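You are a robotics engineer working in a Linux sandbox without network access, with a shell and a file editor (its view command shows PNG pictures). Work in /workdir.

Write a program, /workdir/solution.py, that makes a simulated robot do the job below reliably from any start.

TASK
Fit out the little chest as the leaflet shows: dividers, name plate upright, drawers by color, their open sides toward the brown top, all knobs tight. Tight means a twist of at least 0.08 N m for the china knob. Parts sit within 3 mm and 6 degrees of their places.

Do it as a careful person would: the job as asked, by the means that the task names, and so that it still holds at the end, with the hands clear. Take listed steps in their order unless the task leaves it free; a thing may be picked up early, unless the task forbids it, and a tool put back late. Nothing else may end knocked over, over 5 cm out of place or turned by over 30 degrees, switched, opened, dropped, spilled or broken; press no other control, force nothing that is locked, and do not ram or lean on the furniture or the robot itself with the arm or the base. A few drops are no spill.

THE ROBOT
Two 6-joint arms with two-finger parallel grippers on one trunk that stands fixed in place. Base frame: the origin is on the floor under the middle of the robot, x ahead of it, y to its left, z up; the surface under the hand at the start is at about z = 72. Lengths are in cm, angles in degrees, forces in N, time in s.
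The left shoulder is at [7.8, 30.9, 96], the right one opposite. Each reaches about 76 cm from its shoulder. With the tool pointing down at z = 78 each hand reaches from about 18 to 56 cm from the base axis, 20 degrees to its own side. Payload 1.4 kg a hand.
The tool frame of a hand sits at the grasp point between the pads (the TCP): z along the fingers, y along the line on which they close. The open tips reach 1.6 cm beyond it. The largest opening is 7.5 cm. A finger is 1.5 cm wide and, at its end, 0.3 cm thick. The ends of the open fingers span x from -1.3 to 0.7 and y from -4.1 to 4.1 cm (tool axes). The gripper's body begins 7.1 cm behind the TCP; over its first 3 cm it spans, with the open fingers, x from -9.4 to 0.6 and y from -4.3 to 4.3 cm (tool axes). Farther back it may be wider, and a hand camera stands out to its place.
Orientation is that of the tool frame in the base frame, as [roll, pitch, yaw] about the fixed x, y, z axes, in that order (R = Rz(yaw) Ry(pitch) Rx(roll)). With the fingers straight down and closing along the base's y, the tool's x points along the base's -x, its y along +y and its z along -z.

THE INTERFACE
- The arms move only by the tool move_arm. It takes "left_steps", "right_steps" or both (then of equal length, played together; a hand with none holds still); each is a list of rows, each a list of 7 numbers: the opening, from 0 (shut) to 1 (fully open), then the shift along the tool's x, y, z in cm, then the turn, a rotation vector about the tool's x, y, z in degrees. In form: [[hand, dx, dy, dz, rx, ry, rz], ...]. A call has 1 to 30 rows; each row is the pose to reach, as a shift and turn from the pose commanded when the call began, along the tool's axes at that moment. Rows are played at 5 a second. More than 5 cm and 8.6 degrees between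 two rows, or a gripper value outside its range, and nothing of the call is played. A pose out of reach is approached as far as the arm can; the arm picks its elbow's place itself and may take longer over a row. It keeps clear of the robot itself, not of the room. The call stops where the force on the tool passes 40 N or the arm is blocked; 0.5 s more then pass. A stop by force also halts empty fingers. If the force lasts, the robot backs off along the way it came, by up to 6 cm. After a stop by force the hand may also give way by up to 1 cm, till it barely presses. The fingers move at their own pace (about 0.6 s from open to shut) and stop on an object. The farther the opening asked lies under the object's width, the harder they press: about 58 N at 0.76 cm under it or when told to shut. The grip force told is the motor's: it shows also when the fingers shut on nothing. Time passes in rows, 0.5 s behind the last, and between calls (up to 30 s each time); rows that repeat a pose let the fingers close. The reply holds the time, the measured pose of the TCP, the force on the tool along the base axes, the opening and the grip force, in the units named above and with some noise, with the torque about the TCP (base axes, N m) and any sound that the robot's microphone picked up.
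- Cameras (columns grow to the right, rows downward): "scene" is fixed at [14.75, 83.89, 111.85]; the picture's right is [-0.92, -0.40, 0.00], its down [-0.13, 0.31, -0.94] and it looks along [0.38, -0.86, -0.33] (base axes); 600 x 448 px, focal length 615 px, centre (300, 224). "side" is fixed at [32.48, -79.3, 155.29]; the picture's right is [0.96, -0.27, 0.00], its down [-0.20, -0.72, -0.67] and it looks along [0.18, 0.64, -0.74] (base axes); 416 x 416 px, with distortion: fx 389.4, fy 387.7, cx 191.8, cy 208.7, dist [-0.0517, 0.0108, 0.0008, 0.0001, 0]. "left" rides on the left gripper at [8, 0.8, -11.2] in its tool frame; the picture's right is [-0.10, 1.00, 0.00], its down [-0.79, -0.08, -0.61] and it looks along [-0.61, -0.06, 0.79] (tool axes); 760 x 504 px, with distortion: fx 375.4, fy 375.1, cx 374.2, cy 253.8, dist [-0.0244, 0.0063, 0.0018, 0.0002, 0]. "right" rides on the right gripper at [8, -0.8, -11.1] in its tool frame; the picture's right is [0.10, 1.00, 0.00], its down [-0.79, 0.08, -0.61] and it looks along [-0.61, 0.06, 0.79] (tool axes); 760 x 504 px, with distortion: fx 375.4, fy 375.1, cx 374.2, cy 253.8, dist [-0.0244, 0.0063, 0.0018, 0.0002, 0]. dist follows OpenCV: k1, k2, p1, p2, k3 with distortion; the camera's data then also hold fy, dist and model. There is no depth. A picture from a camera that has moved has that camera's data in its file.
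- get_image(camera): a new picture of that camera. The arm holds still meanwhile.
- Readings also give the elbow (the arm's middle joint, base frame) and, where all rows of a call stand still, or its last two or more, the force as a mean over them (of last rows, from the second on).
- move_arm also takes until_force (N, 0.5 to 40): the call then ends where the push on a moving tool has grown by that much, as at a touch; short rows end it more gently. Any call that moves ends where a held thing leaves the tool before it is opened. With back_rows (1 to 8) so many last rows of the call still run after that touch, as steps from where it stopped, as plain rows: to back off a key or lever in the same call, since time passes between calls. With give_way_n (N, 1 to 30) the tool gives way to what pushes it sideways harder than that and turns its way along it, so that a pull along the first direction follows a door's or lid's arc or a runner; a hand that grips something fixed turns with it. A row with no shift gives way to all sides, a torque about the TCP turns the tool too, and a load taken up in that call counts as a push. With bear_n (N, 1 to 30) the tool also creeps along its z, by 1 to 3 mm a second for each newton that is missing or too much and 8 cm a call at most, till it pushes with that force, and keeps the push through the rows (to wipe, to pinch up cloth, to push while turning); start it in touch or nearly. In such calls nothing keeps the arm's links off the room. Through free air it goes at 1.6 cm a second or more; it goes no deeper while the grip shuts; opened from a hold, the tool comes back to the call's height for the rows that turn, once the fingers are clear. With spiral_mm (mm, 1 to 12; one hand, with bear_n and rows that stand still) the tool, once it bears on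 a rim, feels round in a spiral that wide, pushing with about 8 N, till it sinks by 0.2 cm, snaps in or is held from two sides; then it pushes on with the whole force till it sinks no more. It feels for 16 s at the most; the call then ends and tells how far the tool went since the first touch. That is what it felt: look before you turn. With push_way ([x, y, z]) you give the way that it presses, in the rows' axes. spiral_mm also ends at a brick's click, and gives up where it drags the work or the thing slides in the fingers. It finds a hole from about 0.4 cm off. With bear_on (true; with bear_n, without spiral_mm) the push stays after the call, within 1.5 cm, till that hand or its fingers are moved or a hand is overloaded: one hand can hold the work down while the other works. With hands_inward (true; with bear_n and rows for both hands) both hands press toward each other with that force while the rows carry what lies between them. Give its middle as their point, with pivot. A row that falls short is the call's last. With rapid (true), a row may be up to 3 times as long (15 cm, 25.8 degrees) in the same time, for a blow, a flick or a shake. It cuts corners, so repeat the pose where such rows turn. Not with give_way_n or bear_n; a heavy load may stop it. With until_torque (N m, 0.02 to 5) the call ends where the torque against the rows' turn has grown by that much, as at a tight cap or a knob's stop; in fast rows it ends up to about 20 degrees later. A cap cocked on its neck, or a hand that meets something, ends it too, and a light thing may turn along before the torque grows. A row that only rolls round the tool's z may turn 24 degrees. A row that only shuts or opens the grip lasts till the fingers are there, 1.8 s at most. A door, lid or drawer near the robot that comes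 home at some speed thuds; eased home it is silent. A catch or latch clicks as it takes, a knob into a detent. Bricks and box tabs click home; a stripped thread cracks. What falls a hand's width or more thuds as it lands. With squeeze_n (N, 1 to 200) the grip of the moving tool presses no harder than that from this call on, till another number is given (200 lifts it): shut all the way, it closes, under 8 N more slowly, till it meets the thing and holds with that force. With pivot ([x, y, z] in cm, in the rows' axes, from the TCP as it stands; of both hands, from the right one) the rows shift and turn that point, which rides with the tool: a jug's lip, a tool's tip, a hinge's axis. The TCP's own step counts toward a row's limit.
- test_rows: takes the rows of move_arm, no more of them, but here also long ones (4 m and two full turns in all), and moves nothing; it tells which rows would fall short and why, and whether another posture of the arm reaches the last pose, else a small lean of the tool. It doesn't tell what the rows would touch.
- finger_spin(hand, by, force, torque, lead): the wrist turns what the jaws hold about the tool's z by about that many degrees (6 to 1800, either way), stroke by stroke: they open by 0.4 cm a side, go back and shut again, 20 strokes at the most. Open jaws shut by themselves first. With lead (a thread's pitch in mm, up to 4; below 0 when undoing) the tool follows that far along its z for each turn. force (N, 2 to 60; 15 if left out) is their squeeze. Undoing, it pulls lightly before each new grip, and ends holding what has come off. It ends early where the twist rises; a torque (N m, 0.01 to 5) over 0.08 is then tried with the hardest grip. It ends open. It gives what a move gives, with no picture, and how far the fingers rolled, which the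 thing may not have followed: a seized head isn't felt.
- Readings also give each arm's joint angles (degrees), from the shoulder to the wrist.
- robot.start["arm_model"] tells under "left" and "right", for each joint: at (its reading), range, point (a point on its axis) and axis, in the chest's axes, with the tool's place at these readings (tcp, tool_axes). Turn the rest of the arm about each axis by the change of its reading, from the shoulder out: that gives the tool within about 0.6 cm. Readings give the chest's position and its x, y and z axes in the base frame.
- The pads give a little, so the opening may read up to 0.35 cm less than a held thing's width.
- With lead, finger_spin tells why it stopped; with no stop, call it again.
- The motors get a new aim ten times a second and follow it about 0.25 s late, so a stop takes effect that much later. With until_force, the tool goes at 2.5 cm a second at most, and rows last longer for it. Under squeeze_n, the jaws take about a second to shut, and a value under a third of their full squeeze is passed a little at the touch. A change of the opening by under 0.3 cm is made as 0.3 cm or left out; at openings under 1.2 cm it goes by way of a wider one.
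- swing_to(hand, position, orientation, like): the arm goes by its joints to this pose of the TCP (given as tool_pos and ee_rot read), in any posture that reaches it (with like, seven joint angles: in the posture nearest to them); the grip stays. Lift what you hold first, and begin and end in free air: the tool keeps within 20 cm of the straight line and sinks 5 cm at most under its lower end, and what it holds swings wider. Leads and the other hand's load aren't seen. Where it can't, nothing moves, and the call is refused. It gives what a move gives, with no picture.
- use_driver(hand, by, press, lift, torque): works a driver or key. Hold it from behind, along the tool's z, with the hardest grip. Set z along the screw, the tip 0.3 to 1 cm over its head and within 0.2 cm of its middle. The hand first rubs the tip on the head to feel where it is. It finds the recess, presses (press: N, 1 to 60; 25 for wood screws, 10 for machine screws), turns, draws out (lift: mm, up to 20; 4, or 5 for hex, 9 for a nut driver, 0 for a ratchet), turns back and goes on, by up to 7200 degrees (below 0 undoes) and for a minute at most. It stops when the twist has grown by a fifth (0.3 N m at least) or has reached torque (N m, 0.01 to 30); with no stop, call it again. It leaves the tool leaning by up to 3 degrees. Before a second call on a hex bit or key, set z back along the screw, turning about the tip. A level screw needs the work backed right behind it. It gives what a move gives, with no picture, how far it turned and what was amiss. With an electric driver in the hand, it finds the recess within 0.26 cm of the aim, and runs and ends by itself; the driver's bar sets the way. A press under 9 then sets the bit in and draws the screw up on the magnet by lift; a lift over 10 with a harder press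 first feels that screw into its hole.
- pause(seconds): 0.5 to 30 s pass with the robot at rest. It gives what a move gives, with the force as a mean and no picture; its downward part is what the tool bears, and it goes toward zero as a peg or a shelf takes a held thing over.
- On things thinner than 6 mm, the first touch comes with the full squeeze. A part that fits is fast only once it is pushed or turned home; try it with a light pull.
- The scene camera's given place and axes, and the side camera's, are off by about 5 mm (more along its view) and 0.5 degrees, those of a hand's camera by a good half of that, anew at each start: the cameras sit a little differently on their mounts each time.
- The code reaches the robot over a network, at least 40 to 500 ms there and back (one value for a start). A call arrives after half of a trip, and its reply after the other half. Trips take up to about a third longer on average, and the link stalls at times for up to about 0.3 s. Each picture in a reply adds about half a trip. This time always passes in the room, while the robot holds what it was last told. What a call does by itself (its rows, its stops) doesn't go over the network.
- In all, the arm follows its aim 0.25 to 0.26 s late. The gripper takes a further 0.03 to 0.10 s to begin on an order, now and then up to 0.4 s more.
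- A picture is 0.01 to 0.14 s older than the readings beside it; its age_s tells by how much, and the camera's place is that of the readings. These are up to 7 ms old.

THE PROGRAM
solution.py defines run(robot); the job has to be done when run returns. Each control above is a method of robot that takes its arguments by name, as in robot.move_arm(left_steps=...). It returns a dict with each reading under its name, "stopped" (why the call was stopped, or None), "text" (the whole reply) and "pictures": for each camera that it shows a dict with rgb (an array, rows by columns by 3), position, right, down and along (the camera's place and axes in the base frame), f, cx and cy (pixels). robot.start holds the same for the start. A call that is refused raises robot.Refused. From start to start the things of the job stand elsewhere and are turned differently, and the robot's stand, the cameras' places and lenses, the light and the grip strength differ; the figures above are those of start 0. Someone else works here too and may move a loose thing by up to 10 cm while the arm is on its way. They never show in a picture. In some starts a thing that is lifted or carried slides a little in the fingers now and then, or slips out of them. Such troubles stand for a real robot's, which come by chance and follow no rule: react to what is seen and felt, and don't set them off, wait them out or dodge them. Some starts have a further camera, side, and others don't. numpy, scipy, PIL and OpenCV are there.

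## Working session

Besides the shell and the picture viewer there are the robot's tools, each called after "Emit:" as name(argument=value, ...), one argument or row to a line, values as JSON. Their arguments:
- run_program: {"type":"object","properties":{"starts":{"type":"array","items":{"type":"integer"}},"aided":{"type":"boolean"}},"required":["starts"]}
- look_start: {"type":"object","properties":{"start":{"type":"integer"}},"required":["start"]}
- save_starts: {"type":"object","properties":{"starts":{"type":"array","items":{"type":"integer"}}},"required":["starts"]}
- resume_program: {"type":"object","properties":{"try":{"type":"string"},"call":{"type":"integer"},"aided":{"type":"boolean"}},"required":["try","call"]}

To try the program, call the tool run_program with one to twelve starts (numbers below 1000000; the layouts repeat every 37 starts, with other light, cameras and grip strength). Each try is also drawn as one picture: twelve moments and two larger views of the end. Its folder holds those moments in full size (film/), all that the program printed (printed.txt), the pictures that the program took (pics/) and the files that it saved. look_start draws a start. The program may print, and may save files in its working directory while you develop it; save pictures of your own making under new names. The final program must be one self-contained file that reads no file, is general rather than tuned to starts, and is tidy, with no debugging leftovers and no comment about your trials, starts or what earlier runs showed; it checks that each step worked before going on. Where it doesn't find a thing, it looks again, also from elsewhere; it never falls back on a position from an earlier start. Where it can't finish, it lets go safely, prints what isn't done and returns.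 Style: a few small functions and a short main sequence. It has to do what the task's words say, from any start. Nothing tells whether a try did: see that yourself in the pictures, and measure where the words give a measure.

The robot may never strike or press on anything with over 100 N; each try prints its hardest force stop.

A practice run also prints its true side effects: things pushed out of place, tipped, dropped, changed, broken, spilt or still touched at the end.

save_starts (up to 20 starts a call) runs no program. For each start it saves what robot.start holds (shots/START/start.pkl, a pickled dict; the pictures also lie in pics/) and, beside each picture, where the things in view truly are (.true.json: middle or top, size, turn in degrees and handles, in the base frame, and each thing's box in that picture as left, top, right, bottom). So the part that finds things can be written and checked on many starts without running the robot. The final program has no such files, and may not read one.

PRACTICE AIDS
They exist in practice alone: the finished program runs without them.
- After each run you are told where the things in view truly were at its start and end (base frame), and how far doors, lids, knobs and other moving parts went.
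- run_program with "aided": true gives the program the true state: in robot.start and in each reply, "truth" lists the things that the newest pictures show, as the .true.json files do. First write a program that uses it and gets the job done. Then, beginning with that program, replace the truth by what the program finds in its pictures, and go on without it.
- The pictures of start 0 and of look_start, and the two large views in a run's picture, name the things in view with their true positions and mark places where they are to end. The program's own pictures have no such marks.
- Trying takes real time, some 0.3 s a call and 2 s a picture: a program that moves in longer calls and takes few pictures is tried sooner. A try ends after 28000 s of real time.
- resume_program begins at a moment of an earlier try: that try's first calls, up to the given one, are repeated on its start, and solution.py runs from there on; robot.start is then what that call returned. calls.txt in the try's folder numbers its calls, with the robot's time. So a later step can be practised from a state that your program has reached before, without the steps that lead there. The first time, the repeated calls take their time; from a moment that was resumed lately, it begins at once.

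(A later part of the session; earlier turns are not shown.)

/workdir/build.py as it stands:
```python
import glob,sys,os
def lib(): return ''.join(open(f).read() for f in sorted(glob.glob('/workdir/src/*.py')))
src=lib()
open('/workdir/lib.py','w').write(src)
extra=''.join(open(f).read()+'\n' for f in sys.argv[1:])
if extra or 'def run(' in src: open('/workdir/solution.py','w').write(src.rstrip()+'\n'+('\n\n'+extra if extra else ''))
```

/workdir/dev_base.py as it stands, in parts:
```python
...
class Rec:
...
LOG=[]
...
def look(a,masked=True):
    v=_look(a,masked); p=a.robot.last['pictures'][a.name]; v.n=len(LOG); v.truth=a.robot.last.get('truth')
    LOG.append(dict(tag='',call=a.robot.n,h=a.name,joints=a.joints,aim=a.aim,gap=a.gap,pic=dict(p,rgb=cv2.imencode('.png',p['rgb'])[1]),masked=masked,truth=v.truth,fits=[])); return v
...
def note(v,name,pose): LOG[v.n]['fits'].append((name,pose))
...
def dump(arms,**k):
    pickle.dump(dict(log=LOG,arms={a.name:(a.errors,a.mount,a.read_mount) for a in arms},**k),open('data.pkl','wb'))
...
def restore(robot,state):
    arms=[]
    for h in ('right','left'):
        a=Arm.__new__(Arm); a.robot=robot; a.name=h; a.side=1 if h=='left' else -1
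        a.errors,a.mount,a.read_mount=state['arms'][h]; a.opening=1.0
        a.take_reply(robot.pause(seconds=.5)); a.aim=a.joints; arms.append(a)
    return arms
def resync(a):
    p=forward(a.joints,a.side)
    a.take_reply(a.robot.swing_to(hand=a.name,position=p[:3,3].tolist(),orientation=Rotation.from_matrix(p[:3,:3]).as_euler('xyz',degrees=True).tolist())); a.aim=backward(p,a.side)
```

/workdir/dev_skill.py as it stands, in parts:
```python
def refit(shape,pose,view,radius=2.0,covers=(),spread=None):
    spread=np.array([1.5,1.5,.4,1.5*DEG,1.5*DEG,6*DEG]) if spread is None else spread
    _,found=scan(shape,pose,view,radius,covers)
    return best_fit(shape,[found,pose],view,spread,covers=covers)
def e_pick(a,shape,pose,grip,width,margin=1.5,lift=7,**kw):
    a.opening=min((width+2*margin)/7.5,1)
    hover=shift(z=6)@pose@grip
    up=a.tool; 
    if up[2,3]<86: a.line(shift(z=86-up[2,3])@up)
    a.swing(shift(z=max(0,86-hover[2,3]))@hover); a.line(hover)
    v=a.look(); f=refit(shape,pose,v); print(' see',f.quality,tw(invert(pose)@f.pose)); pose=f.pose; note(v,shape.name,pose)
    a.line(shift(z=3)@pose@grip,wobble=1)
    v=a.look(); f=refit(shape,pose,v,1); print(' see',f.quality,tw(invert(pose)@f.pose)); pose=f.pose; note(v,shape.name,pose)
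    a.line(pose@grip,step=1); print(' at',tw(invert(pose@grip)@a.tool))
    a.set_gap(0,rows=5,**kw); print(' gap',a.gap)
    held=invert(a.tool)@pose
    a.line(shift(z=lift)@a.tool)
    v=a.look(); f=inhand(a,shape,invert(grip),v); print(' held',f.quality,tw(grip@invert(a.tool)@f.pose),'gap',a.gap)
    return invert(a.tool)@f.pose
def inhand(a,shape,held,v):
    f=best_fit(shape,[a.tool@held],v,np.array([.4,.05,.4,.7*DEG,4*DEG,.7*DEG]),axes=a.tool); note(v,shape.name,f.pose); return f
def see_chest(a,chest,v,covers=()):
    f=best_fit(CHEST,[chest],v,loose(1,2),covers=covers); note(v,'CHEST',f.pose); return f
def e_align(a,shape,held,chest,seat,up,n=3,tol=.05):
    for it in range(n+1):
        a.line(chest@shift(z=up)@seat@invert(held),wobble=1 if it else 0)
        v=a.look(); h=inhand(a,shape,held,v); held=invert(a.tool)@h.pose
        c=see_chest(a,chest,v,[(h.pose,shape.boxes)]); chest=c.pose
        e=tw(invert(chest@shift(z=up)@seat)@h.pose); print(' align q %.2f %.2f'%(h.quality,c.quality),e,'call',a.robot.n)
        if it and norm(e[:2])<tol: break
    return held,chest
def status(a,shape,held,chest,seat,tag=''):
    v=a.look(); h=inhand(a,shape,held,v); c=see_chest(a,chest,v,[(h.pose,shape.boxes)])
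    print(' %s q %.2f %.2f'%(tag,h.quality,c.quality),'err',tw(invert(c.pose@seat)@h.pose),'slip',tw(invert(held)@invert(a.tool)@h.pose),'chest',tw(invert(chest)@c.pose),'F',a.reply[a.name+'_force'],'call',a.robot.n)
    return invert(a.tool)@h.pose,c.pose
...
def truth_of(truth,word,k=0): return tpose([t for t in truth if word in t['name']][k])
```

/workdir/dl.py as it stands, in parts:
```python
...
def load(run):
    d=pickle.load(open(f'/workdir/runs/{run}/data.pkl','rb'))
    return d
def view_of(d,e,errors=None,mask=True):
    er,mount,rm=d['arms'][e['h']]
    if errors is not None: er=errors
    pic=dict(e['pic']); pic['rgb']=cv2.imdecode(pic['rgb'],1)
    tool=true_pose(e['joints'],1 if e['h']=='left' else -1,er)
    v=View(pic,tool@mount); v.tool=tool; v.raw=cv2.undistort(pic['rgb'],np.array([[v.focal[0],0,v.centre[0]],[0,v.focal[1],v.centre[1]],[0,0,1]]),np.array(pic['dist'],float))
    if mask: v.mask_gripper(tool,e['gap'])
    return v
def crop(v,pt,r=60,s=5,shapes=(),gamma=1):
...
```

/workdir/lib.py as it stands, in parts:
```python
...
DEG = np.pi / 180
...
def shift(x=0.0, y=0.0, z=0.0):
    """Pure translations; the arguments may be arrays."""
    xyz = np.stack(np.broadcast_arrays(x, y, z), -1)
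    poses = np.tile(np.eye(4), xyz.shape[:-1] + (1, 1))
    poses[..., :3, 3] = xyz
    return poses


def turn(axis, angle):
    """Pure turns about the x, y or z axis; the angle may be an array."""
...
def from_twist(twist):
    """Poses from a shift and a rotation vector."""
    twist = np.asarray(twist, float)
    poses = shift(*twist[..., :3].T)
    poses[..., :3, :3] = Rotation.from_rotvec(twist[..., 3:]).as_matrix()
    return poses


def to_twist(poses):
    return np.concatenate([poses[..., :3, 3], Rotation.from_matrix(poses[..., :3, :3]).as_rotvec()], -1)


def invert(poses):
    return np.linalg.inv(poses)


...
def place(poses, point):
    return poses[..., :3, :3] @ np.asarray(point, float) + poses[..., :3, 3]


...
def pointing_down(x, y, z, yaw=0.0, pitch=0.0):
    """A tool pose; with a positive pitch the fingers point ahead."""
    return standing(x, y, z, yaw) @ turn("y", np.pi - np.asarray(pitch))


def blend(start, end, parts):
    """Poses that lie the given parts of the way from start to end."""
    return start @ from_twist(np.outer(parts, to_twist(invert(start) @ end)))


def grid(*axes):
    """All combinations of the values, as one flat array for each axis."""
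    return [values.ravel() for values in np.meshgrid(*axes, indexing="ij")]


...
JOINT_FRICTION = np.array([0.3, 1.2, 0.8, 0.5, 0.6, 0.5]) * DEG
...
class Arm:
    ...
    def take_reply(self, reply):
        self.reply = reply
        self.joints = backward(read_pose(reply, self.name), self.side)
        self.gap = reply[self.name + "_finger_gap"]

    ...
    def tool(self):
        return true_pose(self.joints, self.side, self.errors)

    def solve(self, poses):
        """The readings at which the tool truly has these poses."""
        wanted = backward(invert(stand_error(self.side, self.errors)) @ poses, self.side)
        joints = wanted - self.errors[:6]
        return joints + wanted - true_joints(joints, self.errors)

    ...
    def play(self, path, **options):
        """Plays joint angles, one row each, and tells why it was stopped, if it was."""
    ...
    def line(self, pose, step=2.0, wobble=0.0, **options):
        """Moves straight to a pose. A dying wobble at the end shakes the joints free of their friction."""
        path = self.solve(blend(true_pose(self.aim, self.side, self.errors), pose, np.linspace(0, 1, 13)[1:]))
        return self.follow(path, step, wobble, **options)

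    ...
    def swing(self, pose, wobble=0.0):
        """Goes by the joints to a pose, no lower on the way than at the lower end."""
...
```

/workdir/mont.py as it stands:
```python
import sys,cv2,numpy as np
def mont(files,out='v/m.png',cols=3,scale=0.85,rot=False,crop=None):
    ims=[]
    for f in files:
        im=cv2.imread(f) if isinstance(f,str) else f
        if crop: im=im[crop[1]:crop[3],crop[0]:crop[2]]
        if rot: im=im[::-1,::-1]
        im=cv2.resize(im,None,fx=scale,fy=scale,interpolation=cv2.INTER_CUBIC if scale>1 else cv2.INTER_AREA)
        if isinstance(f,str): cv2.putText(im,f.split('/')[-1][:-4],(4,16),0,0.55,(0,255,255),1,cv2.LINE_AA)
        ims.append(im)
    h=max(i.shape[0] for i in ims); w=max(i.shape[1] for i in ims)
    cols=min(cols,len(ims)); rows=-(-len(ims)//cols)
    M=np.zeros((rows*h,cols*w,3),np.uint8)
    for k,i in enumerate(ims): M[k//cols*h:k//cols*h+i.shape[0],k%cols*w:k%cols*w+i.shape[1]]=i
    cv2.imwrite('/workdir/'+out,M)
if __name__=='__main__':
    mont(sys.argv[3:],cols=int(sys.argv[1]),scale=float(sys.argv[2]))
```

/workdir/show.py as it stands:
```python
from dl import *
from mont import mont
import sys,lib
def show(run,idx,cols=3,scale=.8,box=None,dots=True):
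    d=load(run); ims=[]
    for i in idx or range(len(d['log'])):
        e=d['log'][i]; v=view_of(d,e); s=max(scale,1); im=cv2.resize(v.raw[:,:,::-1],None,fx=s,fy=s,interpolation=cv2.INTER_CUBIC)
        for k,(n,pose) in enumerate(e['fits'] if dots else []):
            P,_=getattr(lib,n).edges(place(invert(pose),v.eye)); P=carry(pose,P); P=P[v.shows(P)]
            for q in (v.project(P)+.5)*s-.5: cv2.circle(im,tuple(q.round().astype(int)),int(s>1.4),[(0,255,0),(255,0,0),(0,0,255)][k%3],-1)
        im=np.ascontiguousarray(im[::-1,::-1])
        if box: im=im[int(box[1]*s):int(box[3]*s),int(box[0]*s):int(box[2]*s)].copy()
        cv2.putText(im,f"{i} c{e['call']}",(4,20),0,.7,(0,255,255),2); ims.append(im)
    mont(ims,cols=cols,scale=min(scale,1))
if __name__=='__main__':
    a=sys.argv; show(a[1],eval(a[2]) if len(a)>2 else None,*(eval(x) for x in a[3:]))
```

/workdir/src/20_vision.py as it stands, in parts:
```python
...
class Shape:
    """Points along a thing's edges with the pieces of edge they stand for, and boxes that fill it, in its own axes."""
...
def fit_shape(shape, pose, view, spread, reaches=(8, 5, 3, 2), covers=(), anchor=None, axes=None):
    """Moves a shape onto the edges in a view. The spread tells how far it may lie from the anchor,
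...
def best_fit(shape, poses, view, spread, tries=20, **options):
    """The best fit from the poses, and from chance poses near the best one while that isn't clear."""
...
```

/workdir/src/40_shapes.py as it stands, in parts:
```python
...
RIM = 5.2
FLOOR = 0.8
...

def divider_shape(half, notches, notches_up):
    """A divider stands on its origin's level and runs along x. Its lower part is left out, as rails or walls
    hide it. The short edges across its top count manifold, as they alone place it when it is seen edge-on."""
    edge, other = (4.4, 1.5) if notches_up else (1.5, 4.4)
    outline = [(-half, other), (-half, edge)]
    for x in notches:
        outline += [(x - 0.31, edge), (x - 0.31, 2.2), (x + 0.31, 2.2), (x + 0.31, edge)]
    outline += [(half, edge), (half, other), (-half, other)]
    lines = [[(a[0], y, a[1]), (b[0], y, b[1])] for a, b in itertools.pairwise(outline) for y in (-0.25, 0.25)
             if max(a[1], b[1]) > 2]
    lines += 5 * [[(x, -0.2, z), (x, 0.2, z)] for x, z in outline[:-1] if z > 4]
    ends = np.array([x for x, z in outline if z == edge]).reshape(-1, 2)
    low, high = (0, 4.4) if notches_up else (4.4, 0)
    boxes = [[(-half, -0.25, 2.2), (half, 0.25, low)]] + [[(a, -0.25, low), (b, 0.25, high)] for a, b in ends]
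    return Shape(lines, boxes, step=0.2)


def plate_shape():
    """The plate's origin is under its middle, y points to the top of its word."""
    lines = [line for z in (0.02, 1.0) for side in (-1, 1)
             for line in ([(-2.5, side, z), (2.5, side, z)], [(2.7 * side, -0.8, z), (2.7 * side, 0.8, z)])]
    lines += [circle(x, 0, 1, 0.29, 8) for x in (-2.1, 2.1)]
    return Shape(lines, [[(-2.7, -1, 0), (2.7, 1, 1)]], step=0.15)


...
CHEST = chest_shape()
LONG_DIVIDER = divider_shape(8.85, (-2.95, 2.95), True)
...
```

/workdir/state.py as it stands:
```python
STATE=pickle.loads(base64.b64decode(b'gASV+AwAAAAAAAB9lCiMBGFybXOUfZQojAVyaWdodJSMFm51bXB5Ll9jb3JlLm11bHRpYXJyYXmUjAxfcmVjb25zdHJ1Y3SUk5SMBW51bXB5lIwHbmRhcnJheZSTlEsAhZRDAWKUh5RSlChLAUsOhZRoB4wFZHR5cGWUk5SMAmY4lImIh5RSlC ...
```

```bash
cd /workdir && cat > t1.py <<'E'
from dl import *
from mont import mont
d=load('012_start26'); grip=pointing_down(0,0,4.3,0,0)
def tw(p): t=to_twist(p); return np.r_[t[:3],t[3:]/DEG]
ims=[]
for i,e in enumerate(d['log']):
    if i<2: continue
    v=view_of(d,e); P=v.tool@invert(grip)
    x,z=grid(np.arange(-.6,.61,.15),[-.4,0,.4])
    F=sorted((fit_shape(LONG_DIVIDER,p,v,np.array([.4,.05,.4,.4*DEG,.7*DEG,.4*DEG]),(4,3,2),axes=v.tool,anchor=P) for p in P@shift(x,0,z)),key=lambda f:-f.evidence)
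    for f in F[:12:4]: print(i,'%.2f %d %.1f'%(f.quality,f.count,f.strain),tw(grip@invert(v.tool)@f.pose))
    if i in (2,4): ims+=[crop(v,place(F[0].pose,p),50,6,[(LONG_DIVIDER,F[0].pose)]) for p in ([2.95,0,4.4],[-2.95,0,4.4])]
mont(ims,cols=2,scale=1)
E
python t1.py
```

```text
2 0.69 163 1.5 [-0.35 -0.03 -0.06 -0.25  0.94  0.17]
2 0.58 161 0.8 [-0.3  -0.01 -0.11 -0.19  0.66  0.08]
2 0.54 163 1.5 [ 0.26 -0.03 -0.03 -0.28  0.92  0.13]
3 0.82 162 0.5 [-0.22  0.03 -0.18  0.08  0.13 -0.2 ]
3 0.79 164 0.4 [-0.23  0.02 -0.09  0.1  -0.04 -0.22]
3 0.63 161 0.9 [ 0.39  0.03 -0.13  0.22  0.13 -0.21]
4 0.86 155 0.4 [-0.25  0.02 -0.14  0.08 -0.01 -0.12]
4 0.80 157 0.4 [-0.26  0.02 -0.13  0.08 -0.01 -0.14]
4 0.65 162 0.9 [ 0.35  0.04 -0.14  0.28  0.19 -0.11]
5 0.79 158 0.5 [-0.28  0.03 -0.16  0.07  0.17 -0.09]
5 0.73 169 0.5 [-0.28  0.02 -0.07  0.08 -0.24 -0.13]
5 0.63 163 0.7 [ 0.35  0.03 -0.08  0.27 -0.12 -0.12]
6 0.79 162 0.6 [-0.3   0.01 -0.03  0.09 -0.45 -0.09]
6 0.73 162 0.6 [-0.29  0.02 -0.05  0.08 -0.42 -0.09]
6 0.68 162 0.5 [ 0.31  0.02 -0.03  0.24 -0.26 -0.08]
```

View /workdir/v/m.png

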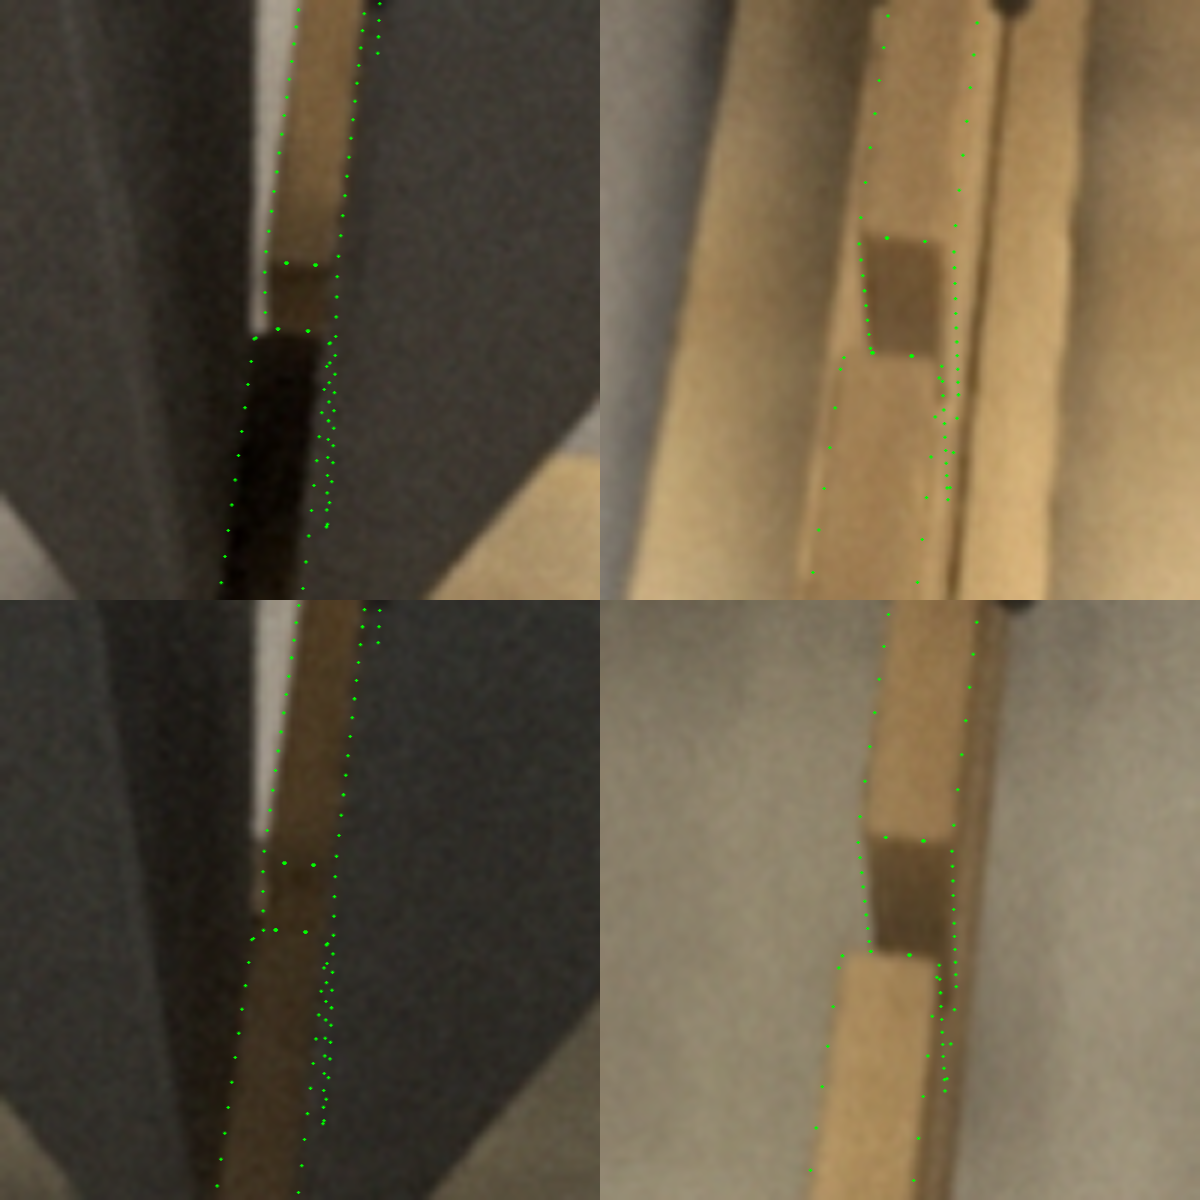

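```bash
cd /workdir && sed -i 's/for y in (-0.25, 0.25)$/for y in (-0.23, 0.23)/' src/40_shapes.py && sed -i 's/\[\[(-half, -0.25, 2.2), (half, 0.25, low)\]\] + \[\[(a, -0.25, low), (b, 0.25, high)\]/[[(-half, -0.23, 2.2), (half, 0.23, low)]] + [[(a, -0.23, low), (b, 0.23, high)]/' src/40_shapes.py && python - <<'E'
p='dev_skill.py'; s=open(p).read()
old=s[s.index("def inhand"):s.index("def see_chest")]
new='''def inhand(a,shape,held,v):
    x,z=grid([0,-.6,-.4,-.2,.2,.4,.6],[0,-.35,.35])
    f=best_fit(shape,a.tool@shift(x,0,z)@held,v,np.array([.3,.05,.2,.4*DEG,.7*DEG,.4*DEG]),0,axes=a.tool,reaches=(4,3,2)); note(v,shape.name,f.pose); return f
'''
s=s.replace(old,new)
s=s.replace("np.array([1.5,1.5,.4,1.5*DEG,1.5*DEG,6*DEG])","np.array([1.5,1.5,.2,.5*DEG,.5*DEG,6*DEG])")
s=s.replace("inhand(a,shape,invert(grip),v)","inhand(a,shape,held@shift(y=-(invert(held)@np.array([0,0,0,1.]))[1]*-1*0),v) if 0 else inhand(a,shape,flat(held,grip),v)")
s+='''
def flat(held,grip):
    t=to_twist(held@grip)*[1,0,1,0,1,0]; return from_twist(t)@invert(grip)
'''
open(p,'w').write(s)
E
cat > e3.py <<'E'
def run(robot):
    robot=Rec(robot); arms=restore(robot,STATE); a=arms[0]; resync(a); chest=STATE['chest']; T=STATE['truth']
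    try:
        pose=truth_of(T,'long'); grip=pointing_down(0,0,4.3,0,0); seat=shift(z=FLOOR); sh=LONG_DIVIDER
        held=e_pick(a,sh,pose,grip,.5)
        a.swing(chest@shift(z=9)@seat@invert(held))
        held,chest=e_align(a,sh,held,chest,seat,6)
        aim=a.aim
        a.line(chest@shift(z=4.6)@seat@invert(held),step=.5); status(a,sh,held,chest,seat,'down')
        r=robot.move_arm(right_steps=[[0,0,0,0,0,0,0]]*3,bear_n=8,spiral_mm=3); a.take_reply(r); print(r['text'])
        status(a,sh,held,chest,seat,'spiral')
    finally: dump(arms,chest=chest,truth=T,held=held,aim=aim)
E
python build.py dev_base.py state.py dev_skill.py e3.py
```

```text
(no output)
```

Emit:
resume_program(
  try="010_start26",
  call=60,
)

```text
start 26: the program ran to its end; ended at 148 s after 21 calls; force stops 0; side effects: cc long is still touched; picture: runs/013_start26/film.png
truly, at the start (base frame, cm): little chest frame middle [33.4, 7.1, 74.9], turned 6.0 degrees; long divider middle [47.7, -21.5, 75.1], turned -90.0 degrees; short divider middle [38.0, -25.0, 75.1], turned 0.0 degrees; short divider middle [38.0, -30.3, 75.1], turned 0.0 degrees; name plate middle [22.0, -36.2, 72.5], turned -160.0 degrees; red mini drawer middle [32.5, 35.0, 76.0], turned -92.0 degrees; yellow mini drawer middle [43.5, 42.3, 76.0], turned -152.0 degrees; green mini drawer middle [19.2, 43.1, 76.0], turned 152.0 degrees; pink mini drawer middle [37.9, 23.9, 75.1], turned 124.0 degrees; teal mini drawer middle [32.7, 43.2, 76.0], turned -71.0 degrees; grey mini drawer middle [28.6, 23.4, 75.1], turned -115.0 degrees; china knob middle [39.8, -7.3, 73.2], turned -22.0 degrees; china knob middle [41.5, -18.8, 74.1], turned 0.0 degrees; china knob middle [32.6, -5.2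, 73.2], turned -15.0 degrees; china knob middle [34.5, -18.8, 74.1], turned 0.0 degrees; china knob middle [23.7, -4.0, 73.1], turned 56.0 degrees
truly, at the end (base frame, cm): little chest frame middle [33.4, 7.1, 74.9], turned 6.0 degrees; long divider middle [33.7, 6.4, 77.0], turned 6.0 degrees; short divider middle [38.0, -25.0, 75.1], turned 0.0 degrees; short divider middle [38.0, -30.3, 75.1], turned 0.0 degrees; name plate middle [22.0, -36.2, 72.5], turned -160.0 degrees; red mini drawer middle [32.5, 35.0, 76.0], turned -92.0 degrees; yellow mini drawer middle [43.5, 42.3, 76.0], turned -152.0 degrees; green mini drawer middle [19.2, 43.1, 76.0], turned 152.0 degrees; pink mini drawer middle [37.9, 23.9, 75.1], turned 124.0 degrees; teal mini drawer middle [32.7, 43.2, 76.0], turned -71.0 degrees; grey mini drawer middle [28.6, 23.4, 75.1], turned -115.0 degrees; china knob middle [39.8, -7.3, 73.2], turned -22.0 degrees; china knob middle [41.5, -18.8, 74.1], turned 0.0 degrees; china knob middle [32.6, -5.2, 73.2], turned -15.0 degrees; china knob middle [34.5, -18.8, 74.1], turned 0.0 degrees; china knob middle [23.7, -4.0, 73.1], turned 56.0 degrees
 see 0.9084932277531406 [ 0.14  0.17  0.1  -0.21  0.18  0.32]
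 see 0.8904654603845089 [ 0.06  0.02  0.1  -0.1   0.1  -0.13]
 at [ 0.02  0.22 -0.61 -0.56 -0.07 -0.21]
 gap 0.4
 held 0.9437911337651759 [ 0.1   0.01 -0.75 -0.01 -0.18  0.11] gap 0.4
 align q 0.87 0.82 [ 0.12  0.27  0.93  0.46  0.37 -0.37] call 15
 align q 0.90 0.81 [ 0.04  0.01  0.11 -0.28  0.44  0.06] call 17
 down q 0.87 0.79 err [-0.08 -0.05  4.8  -0.16  0.73  0.1 ] slip [-0.07 -0.01  0.05 -0.06  0.49  0.03] chest [ 0.    0.02 -0.02  0.06 -0.06 -0.04] F [-0.9, -0.4, 0.3] call 19
time: 147.8
left_tool_pos: [21.86, 48.27, 97.88]
left_ee_rot: [178.7, -0.5, 179.1]
left_force: [-0.4, -0.5, 0.3]
left_mean force: [-2.19, -2.5, -2.15]
left_torque: [0.0, 0.03, -0.02]
left_finger_gap: 0.0
left_grip_force: 38.9
left_joint angles: [-41.1, -0.4, 0.0, 105.4, 74.5, 91.3, -42.1]
left_elbow: [7.39, 31.2, 122.4]
right_tool_pos: [33.33, 5.99, 80.02]
right_ee_rot: [-180.0, 0.7, -172.8]
right_force: [0.5, -0.5, 0.3]
right_mean force: [1.08, 1.84, 6.01]
right_torque: [0.01, 0.1, 0.04]
right_finger_gap: 0.4
right_grip_force: 49.7
right_joint angles: [49.2, 55.9, 0.0, 63.3, 60.3, 90.5, 42.0]
right_elbow: [21.62, -11.91, 110.79]
right joints allow a turn about the tool's z of: [70.0, -160.0]
the right tool went since the first touch: [0.02, 0.03, -0.75]
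chest position: [0.01, -0.01, 96.01]
chest axes: [[1.0, 0.0, 0.0], [0.0, 1.0, 0.0], [0.0, 0.0, 1.0]]
stopped in row 3 (right hand): it sank and bears again, or is held from two sides; the commanded pose is now the measured one
 spiral q 0.77 0.80 err [-0.39  0.06  2.16  0.4  -2.18  1.12] slip [-0.17  0.01 -0.16 -0.05 -0.34  0.77] chest [-0.06  0.06 -0.01  0.08 -0.07  0.04] F [0.5, -0.5, 0.3] call 21
```

```bash
cd /workdir && python show.py 013_start26 "[5,6]" 2 1.6 "(140,100,640,504)"
```

```text
(no output)
```

View /workdir/v/m.png

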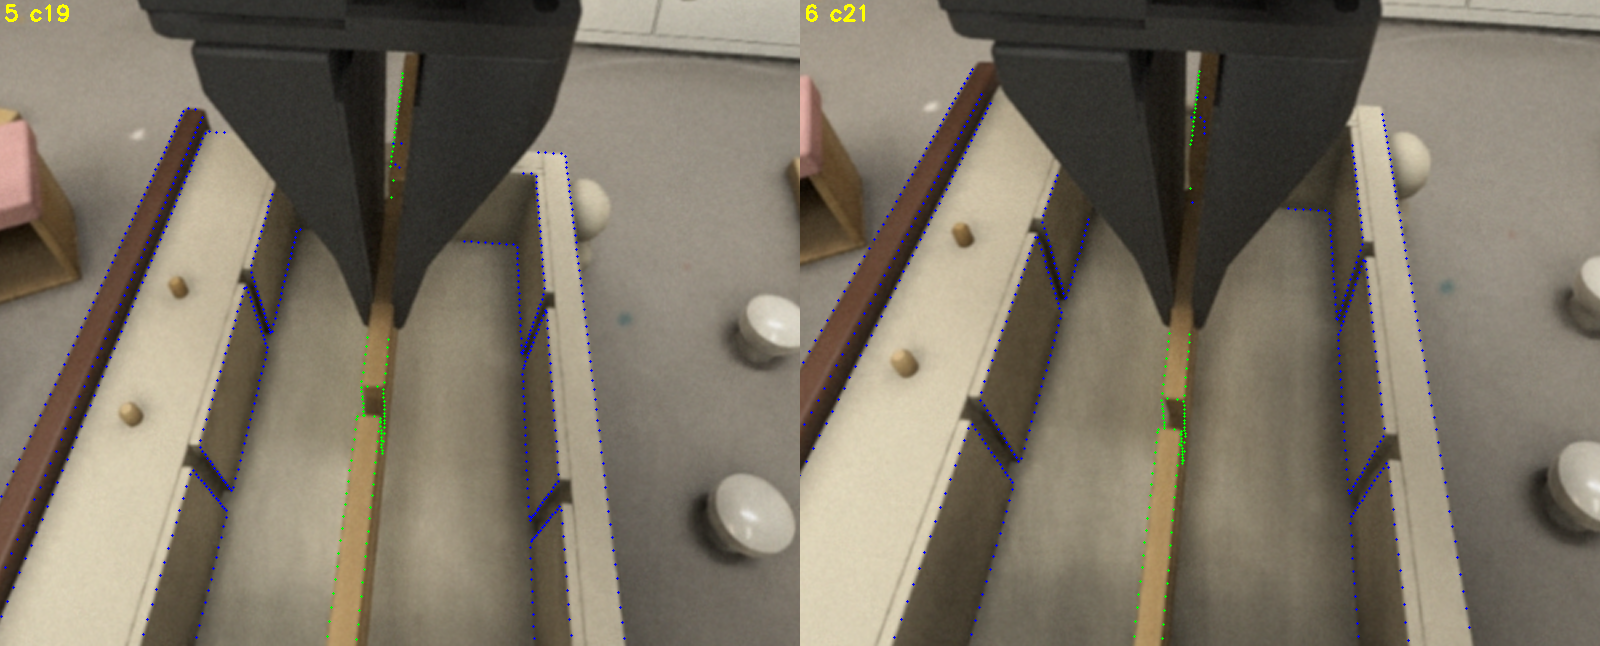

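```bash
cd /workdir && python - <<'E'
p='dev_skill.py'; s=open(p).read()
s=s.replace("    a.line(pose@grip,step=1); print(' at',tw(invert(pose@grip)@a.tool))\n","""    a.line(pose@grip,step=1); print(' at',tw(invert(pose@grip)@a.tool))
    dz=a.tool[2,3]-(pose@grip)[2,3]
    if dz>.2: a.line(shift(z=-dz)@pose@grip); print(' at',tw(invert(pose@grip)@a.tool))
""")
s+='''
def tr(v,word): return [(t['centre'],t['yaw'],t['tilt']) for t in v.truth or [] if word in t['name']]
def last_truth(word): return [(t['centre'],t['yaw'],t['tilt']) for t in LOG[-1]['truth'] or [] if word in t['name']]
'''
open(p,'w').write(s)
E
cat > e4.py <<'E'
def dither(a,top,goal,amp,n=28):
    path=a.solve(blend(top,goal,np.minimum(np.arange(1,n+1)/8,1)))
    k=np.arange(n)[:,None]
    period=np.array([4,6,6,6,5,4.5]); ph=np.array([0,0,np.pi,0,0,0])
    d=np.clip(1.5*np.sin(2*np.pi*k/period+ph+.4),-1,1)*JOINT_FRICTION*amp*np.minimum(1,(n-1-k)/5)
    return a.play(path+d)
def run(robot):
    robot=Rec(robot); arms=restore(robot,STATE); a=arms[0]; resync(a); chest=STATE['chest']; T=STATE['truth']
    try:
        pose=truth_of(T,'long'); grip=pointing_down(0,0,3.8,0,0); seat=shift(z=FLOOR); sh=LONG_DIVIDER
        held=e_pick(a,sh,pose,grip,.5)
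        a.swing(chest@shift(z=9)@seat@invert(held))
        for trial in range(9):
            held,chest=e_align(a,sh,held,chest,seat,6,n=1)
            at=lambda up: chest@shift(z=up)@seat@invert(held)
            m=trial%3
            if m==0: a.line(at(3.4),step=.3)
            else: dither(a,at(5.5),at(3.2),[0,1.2,1.6][m])
            status(a,sh,held,chest,seat,'M%d'%m); print('   ',last_truth('long'),last_truth('frame'))
            a.line(shift(z=3)@a.tool,step=1)
    finally: dump(arms,chest=chest,truth=T,held=held,aim=a.aim)
E
python build.py dev_base.py state.py dev_skill.py e4.py
```

```text
(no output)
```

Emit:
resume_program(
  try="010_start26",
  call=60,
  aided=true,
)

```text
start 26: the program ran to its end; ended at 272 s after 83 calls; force stops 0; side effects: cc long is still touched; picture: runs/014_start26/film.png
truly, at the start (base frame, cm): little chest frame middle [33.4, 7.1, 74.9], turned 6.0 degrees; long divider middle [47.7, -21.5, 75.1], turned -90.0 degrees; short divider middle [38.0, -25.0, 75.1], turned 0.0 degrees; short divider middle [38.0, -30.3, 75.1], turned 0.0 degrees; name plate middle [22.0, -36.2, 72.5], turned -160.0 degrees; red mini drawer middle [32.5, 35.0, 76.0], turned -92.0 degrees; yellow mini drawer middle [43.5, 42.3, 76.0], turned -152.0 degrees; green mini drawer middle [19.2, 43.1, 76.0], turned 152.0 degrees; pink mini drawer middle [37.9, 23.9, 75.1], turned 124.0 degrees; teal mini drawer middle [32.7, 43.2, 76.0], turned -71.0 degrees; grey mini drawer middle [28.6, 23.4, 75.1], turned -115.0 degrees; china knob middle [39.8, -7.3, 73.2], turned -22.0 degrees; china knob middle [41.5, -18.8, 74.1], turned 0.0 degrees; china knob middle [32.6, -5.2, 73.2], turned -15.0 degrees; china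 knob middle [34.5, -18.8, 74.1], turned 0.0 degrees; china knob middle [23.7, -4.0, 73.1], turned 56.0 degrees
truly, at the end (base frame, cm): little chest frame middle [33.4, 7.1, 74.9], turned 6.0 degrees; long divider middle [33.7, 6.2, 80.5], turned 6.0 degrees; short divider middle [38.0, -25.0, 75.1], turned 0.0 degrees; short divider middle [38.0, -30.3, 75.1], turned 0.0 degrees; name plate middle [22.0, -36.2, 72.5], turned -160.0 degrees; red mini drawer middle [32.5, 35.0, 76.0], turned -92.0 degrees; yellow mini drawer middle [43.5, 42.3, 76.0], turned -152.0 degrees; green mini drawer middle [19.2, 43.1, 76.0], turned 152.0 degrees; pink mini drawer middle [37.9, 23.9, 75.1], turned 124.0 degrees; teal mini drawer middle [32.7, 43.2, 76.0], turned -71.0 degrees; grey mini drawer middle [28.6, 23.4, 75.1], turned -115.0 degrees; china knob middle [39.8, -7.3, 73.2], turned -22.0 degrees; china knob middle [41.5, -18.8, 74.1], turned 0.0 degrees; china knob middle [32.6, -5.2, 73.2], turned -15.0 degrees; china knob middle [34.5, -18.8, 74.1], turned 0.0 degrees; china knob middle [23.7, -4.0, 73.1], turned 56.0 degrees
31
 align q 0.80 0.80 [ 0.05 -0.03  0.05 -0.02  0.06 -0.11] call 33
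 M2 q 0.75 0.80 err [ 0.16  0.14  4.14  0.05 -1.1  -0.09] slip [ 0.02 -0.    0.01 -0.03 -0.35 -0.08] chest [ 0.06 -0.05 -0.03  0.12  0.03 -0.1 ] F [0.5, 0.7, 2.3] call 36
    [([34.0, 6.6, 78.6], 5.0, 5)] [([33.4, 7.1, 74.9], 6.0, 0)]
 align q 0.76 0.81 [-0.09 -0.09 -0.17 -0.66 -0.29 -0.  ] call 39
 align q 0.79 0.80 [ 0.14  0.    0.25  0.21 -0.46  0.03] call 41
 M0 q 0.72 0.80 err [ 0.37  0.21  4.32  0.4  -0.98  0.02] slip [ 0.02 -0.01 -0.04 -0.13 -0.06 -0.  ] chest [-0.03  0.05  0.01  0.16 -0.05  0.05] F [-0.8, -1.0, 2.1] call 43
    [([34.2, 6.7, 78.8], 5.0, 5)] [([33.4, 7.1, 74.9], 6.0, 0)]
 align q 0.80 0.80 [ 0.01 -0.12  0.09 -0.36 -0.44 -0.04] call 46
 align q 0.76 0.80 [ 0.01 -0.01 -0.17 -0.32  0.19  0.13] call 48
 M1 q 0.75 0.80 err [ 0.16  0.1   4.15 -0.14 -0.77 -0.11] slip [ 0.03 -0.01 -0.04 -0.14 -0.17 -0.08] chest [ 0.09 -0.05 -0.02  0.09 -0.01 -0.14] F [0.6, 1.5, 1.9] call 51
    [([34.0, 6.6, 78.7], 5.0, 5)] [([33.4, 7.1, 74.9], 6.0, 0)]
 align q 0.78 0.80 [ 0.02 -0.05 -0.33 -0.77 -0.55 -0.12] call 54
 align q 0.80 0.81 [-0.06 -0.16 -0.16 -0.58  0.16 -0.22] call 56
 M2 q 0.77 0.80 err [ 0.22  0.03  4.23 -0.05 -1.06 -0.06] slip [-0.01 -0.02  0.02 -0.24 -0.22 -0.07] chest [-0.02  0.02 -0.04  0.02  0.03  0.01] F [-1.4, -2.1, 2.9] call 59
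    [([34.1, 6.6, 78.6], 5.0, 5)] [([33.4, 7.1, 74.9], 6.0, 0)]
 align q 0.79 0.81 [ 0.24  0.04  0.6  -0.08 -1.07 -0.02] call 62
 align q 0.78 0.81 [-0.15 -0.06 -0.3  -0.41  0.41  0.03] call 64
 M0 q 0.78 0.82 err [ 0.41  0.41  4.53  0.72 -1.02 -0.02] slip [ 0.04 -0.01 -0.05 -0.12 -0.06 -0.02] chest [-0.02 -0.04 -0.06 -0.03  0.1  -0.  ] F [0.2, -0.3, 1.5] call 66
    [([34.2, 7.0, 79.0], 5.0, 6)] [([33.4, 7.1, 74.9], 6.0, 0)]
 align q 0.78 0.82 [ 0.13  0.16  0.56  0.22 -0.65 -0.02] call 69
 align q 0.79 0.81 [ 0.1   0.05  0.21  0.26 -0.18  0.12] call 71
 M1 q 0.78 0.80 err [ 0.09  0.02  4.29 -0.19 -0.27 -0.24] slip [-0.03 -0.   -0.01 -0.13  0.22 -0.04] chest [ 0.02 -0.03 -0.05  0.2   0.05 -0.11] F [2.8, 2.3, 3.0] call 74
    [([34.0, 6.6, 78.7], 5.0, 5)] [([33.4, 7.1, 74.9], 6.0, 0)]
 align q 0.81 0.81 [ 0.17  0.07  0.21 -0.04 -0.46 -0.19] call 77
 align q 0.83 0.81 [ 0.11  0.18  0.19  0.19 -0.22 -0.14] call 79
 M2 q 0.80 0.80 err [ 0.07 -0.04  4.21 -0.   -0.79  0.09] slip [-0.   -0.01  0.04 -0.06 -0.26 -0.03] chest [-0.    0.02 -0.03  0.04  0.03 -0.02] F [-5.1, -4.3, 1.6] call 82
    [([33.9, 6.5, 78.7], 6.0, 5)] [([33.4, 7.1, 74.9], 6.0, 0)]
```

```bash
cd /workdir && cat runs/014_start26/printed.txt | cut -c1-190 | head -24
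```

```text
 see 0.9051620126188991 [ 0.16  0.19  0.1  -0.15  0.25  0.32]
 see 0.841871156429675 [-0.06 -0.03  0.16 -0.18  0.15  0.02]
 at [-0.1   0.35 -0.69 -0.67 -0.08  0.03]
 at [ 0.    0.26  0.02 -0.58 -0.18 -0.07]
 gap 0.42
 held 0.9056032082965983 [ 0.08  0.01 -0.22  0.1  -0.48  0.14] gap 0.42
 align q 0.80 0.82 [ 0.12  0.18  1.05  0.39  0.62 -0.41] call 16
 align q 0.82 0.80 [-0.12 -0.03 -0.26 -0.51  0.75  0.07] call 18
 M0 q 0.83 0.82 err [0.2  0.34 4.52 0.49 0.1  0.09] slip [-0.08 -0.01  0.06 -0.1   0.56  0.02] chest [ 0.05 -0.05 -0.08  0.02 -0.09 -0.09] F [1.2, 1.1, 1.3] call 20
    [([33.9, 6.8, 79.2], 6.0, 2)] [([33.4, 7.1, 74.9], 6.0, 0)]
 align q 0.81 0.81 [-0.17  0.01 -0.12 -0.25  1.05  0.1 ] call 23
 align q 0.80 0.80 [-0.09 -0.18 -0.   -0.17  0.56 -0.12] call 25
 M1 q 0.77 0.80 err [ 0.31  0.16  4.2   0.18 -0.9  -0.18] slip [-0.   -0.01 -0.   -0.09  0.03 -0.08] chest [ 0.01 -0.01 -0.01  0.09  0.04  0.01] F [1.3, 0.0, 3.7] call 28
    [([34.1, 6.6, 78.8], 5.0, 4)] [([33.4, 7.1, 74.9], 6.0, 0)]
 align q 0.79 0.80 [ 0.11  0.01  0.02 -0.35  0.09 -0.07] call 31
 align q 0.80 0.80 [ 0.05 -0.03  0.05 -0.02  0.06 -0.11] call 33
 M2 q 0.75 0.80 err [ 0.16  0.14  4.14  0.05 -1.1  -0.09] slip [ 0.02 -0.    0.01 -0.03 -0.35 -0.08] chest [ 0.06 -0.05 -0.03  0.12  0.03 -0.1 ] F [0.5, 0.7, 2.3] call 36
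    [([34.0, 6.6, 78.6], 5.0, 5)] [([33.4, 7.1, 74.9], 6.0, 0)]
 align q 0.76 0.81 [-0.09 -0.09 -0.17 -0.66 -0.29 -0.  ] call 39
 align q 0.79 0.80 [ 0.14  0.    0.25  0.21 -0.46  0.03] call 41
 M0 q 0.72 0.80 err [ 0.37  0.21  4.32  0.4  -0.98  0.02] slip [ 0.02 -0.01 -0.04 -0.13 -0.06 -0.  ] chest [-0.03  0.05  0.01  0.16 -0.05  0.05] F [-0.8, -1.0, 2.1] call 43
    [([34.2, 6.7, 78.8], 5.0, 5)] [([33.4, 7.1, 74.9], 6.0, 0)]
 align q 0.80 0.80 [ 0.01 -0.12  0.09 -0.36 -0.44 -0.04] call 46
 align q 0.76 0.80 [ 0.01 -0.01 -0.17 -0.32  0.19  0.13] call 48
```

```bash
cd /workdir && python - <<'E'
p='src/40_shapes.py'; s=open(p).read()
old=s[s.index("def divider_shape"):s.index("def plate_shape")]
new='''def divider_shape(half, notches, notches_up):
    """A divider stands on its origin's level and runs along x. The short edges across it count manifold,
    as they alone place it when it is seen edge-on."""
    edge, other = (4.4, 0) if notches_up else (0, 4.4)
    outline = [(-half, other), (-half, edge)]
    for x in notches:
        outline += [(x - 0.31, edge), (x - 0.31, 2.2), (x + 0.31, 2.2), (x + 0.31, edge)]
    outline += [(half, edge), (half, other), (-half, other)]
    lines = [[(x, y, z) for x, z in outline] for y in (-0.25, 0.25)]
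    lines += 5 * [[(x, -0.2, z), (x, 0.2, z)] for x, z in outline[:-1]]
    ends = np.array([x for x, z in outline if z == edge]).reshape(-1, 2)
    boxes = [[(-half, -0.25, 2.2), (half, 0.25, other)]] + [[(a, -0.25, edge), (b, 0.25, other)] for a, b in ends]
    return Shape(lines, boxes, step=0.2)


'''
s=s.replace(old,new); open(p,'w').write(s)
p='dev_skill.py'; s=open(p).read()
s=s.replace("def e_pick(a,shape,pose,grip,width,margin=1.5,lift=7,**kw):","def e_pick(a,shape,pose,grip,width,margin=1.5,lift=7,covers=(),**kw):")
s=s.replace("refit(shape,pose,v)","refit(shape,pose,v,covers=covers)").replace("refit(shape,pose,v,1)","refit(shape,pose,v,1,covers=covers)")
s=s.replace("def inhand(a,shape,held,v):","def inhand(a,shape,held,v,covers=()):")
s=s.replace("np.array([.3,.05,.2,.4*DEG,.7*DEG,.4*DEG]),0,axes=a.tool,reaches=(4,3,2))","np.array([.15,.05,.15,.4*DEG,2*DEG,.4*DEG]),0,axes=a.tool,reaches=(6,4,3,2),covers=covers)")
s=s.replace("""    x,z=grid([0,-.6,-.4,-.2,.2,.4,.6],[0,-.35,.35])
    f=best_fit(shape,a.tool@shift(x,0,z)@held""","""    x,p=grid([0,-.4,-.2,.2,.4],np.array([0,-8,-4,4,8])*DEG)
    f=best_fit(shape,a.tool@shift(x-.5,0,.8)@turn('y',p)@shift(.5,0,-.8)@held""")
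s=s.replace("h=inhand(a,shape,held,v); c=see_chest(a,chest,v,[(h.pose,shape.boxes)])\n","c=see_chest(a,chest,v,[(a.tool@held,shape.boxes)]); h=inhand(a,shape,held,v,[(c.pose,CHEST.boxes)])\n")
open(p,'w').write(s)
E
cat > e5.py <<'E'
def shake(a,poses,amp):
    n=len(poses); k=np.arange(n)[:,None]
    period=np.array([4,6,6,6,5,4.5]); ph=np.array([0,0,np.pi,0,0,0])
    d=np.clip(1.5*np.sin(2*np.pi*k/period+ph+.4),-1,1)*JOINT_FRICTION*amp*np.minimum(1,(n-1-k)/4)
    return a.play(a.solve(poses)+d)
def run(robot):
    robot=Rec(robot); arms=restore(robot,STATE); a=arms[0]; resync(a); chest=STATE['chest']; T=STATE['truth']
    try:
        pose=truth_of(T,'long'); grip=pointing_down(-6.5,0,4.0,0,0); sh=LONG_DIVIDER
        rails=[(pose,np.array([[(-7.5,-1.15,0),(7.5,1.15,1.35)]]))]
        held=e_pick(a,sh,pose,grip,.5,covers=rails)
        def end(x,y,z,tilt,yaw=0): return shift(-8.85+x,y,RIM+z)@turn('z',yaw)@turn('y',-np.asarray(tilt)*DEG)@shift(8.85)
        def measure(tag):
            nonlocal held,chest
            v=a.look(); c=see_chest(a,chest,v,[(a.tool@held,sh.boxes)]); h=inhand(a,sh,held,v,[(c.pose,CHEST.boxes)])
            slip=tw(invert(a.tool@held)@h.pose)[4]; moved=tw(invert(chest)@c.pose)[[0,1,5]]; held=invert(a.tool)@h.pose; chest=c.pose
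            e=tw(invert(chest@shift(-8.85,0,RIM))@h.pose@shift(-8.85))
            print(' %-6s q %.2f %.2f'%(tag,h.quality,c.quality),e,'piv %.1f'%slip,moved,last_truth('long')[0],robot.n); return e
        a.swing(chest@end(.1,0,4,5)@invert(held))
        for trial in range(8):
            a.line(chest@end(.1,0,1.5,5)@invert(held)); measure('a')
            a.line(chest@end(.1,0,1.5,5)@invert(held),wobble=1); measure('b')
            n=22; k=np.arange(n); amp=[1.2,1.6][trial%2]
            shake(a,chest@end(.1,.2*np.sin(k*2*np.pi/9)*(k<18),np.interp(k,[0,3,21],[1,.3,-1]),5)@invert(held),amp)
            e=measure('P1')
            if e[2]<-.3 and abs(e[1])<.12:
                shake(a,chest@end(-.2,0,-.9,np.interp(k,[0,2,21],[5,3.5,-2]),np.sin(k*2*np.pi/7)*.6*DEG)@invert(held),amp); measure('P2')
                a.line(chest@end(0,0,-1.5,0,2*DEG)@invert(held)); measure('twist')
            a.line(shift(z=3)@a.tool,step=1)
    finally: dump(arms,chest=chest,truth=T,held=held,aim=a.aim)
E
python build.py dev_base.py state.py dev_skill.py e5.py
```

```text
(no output)
```

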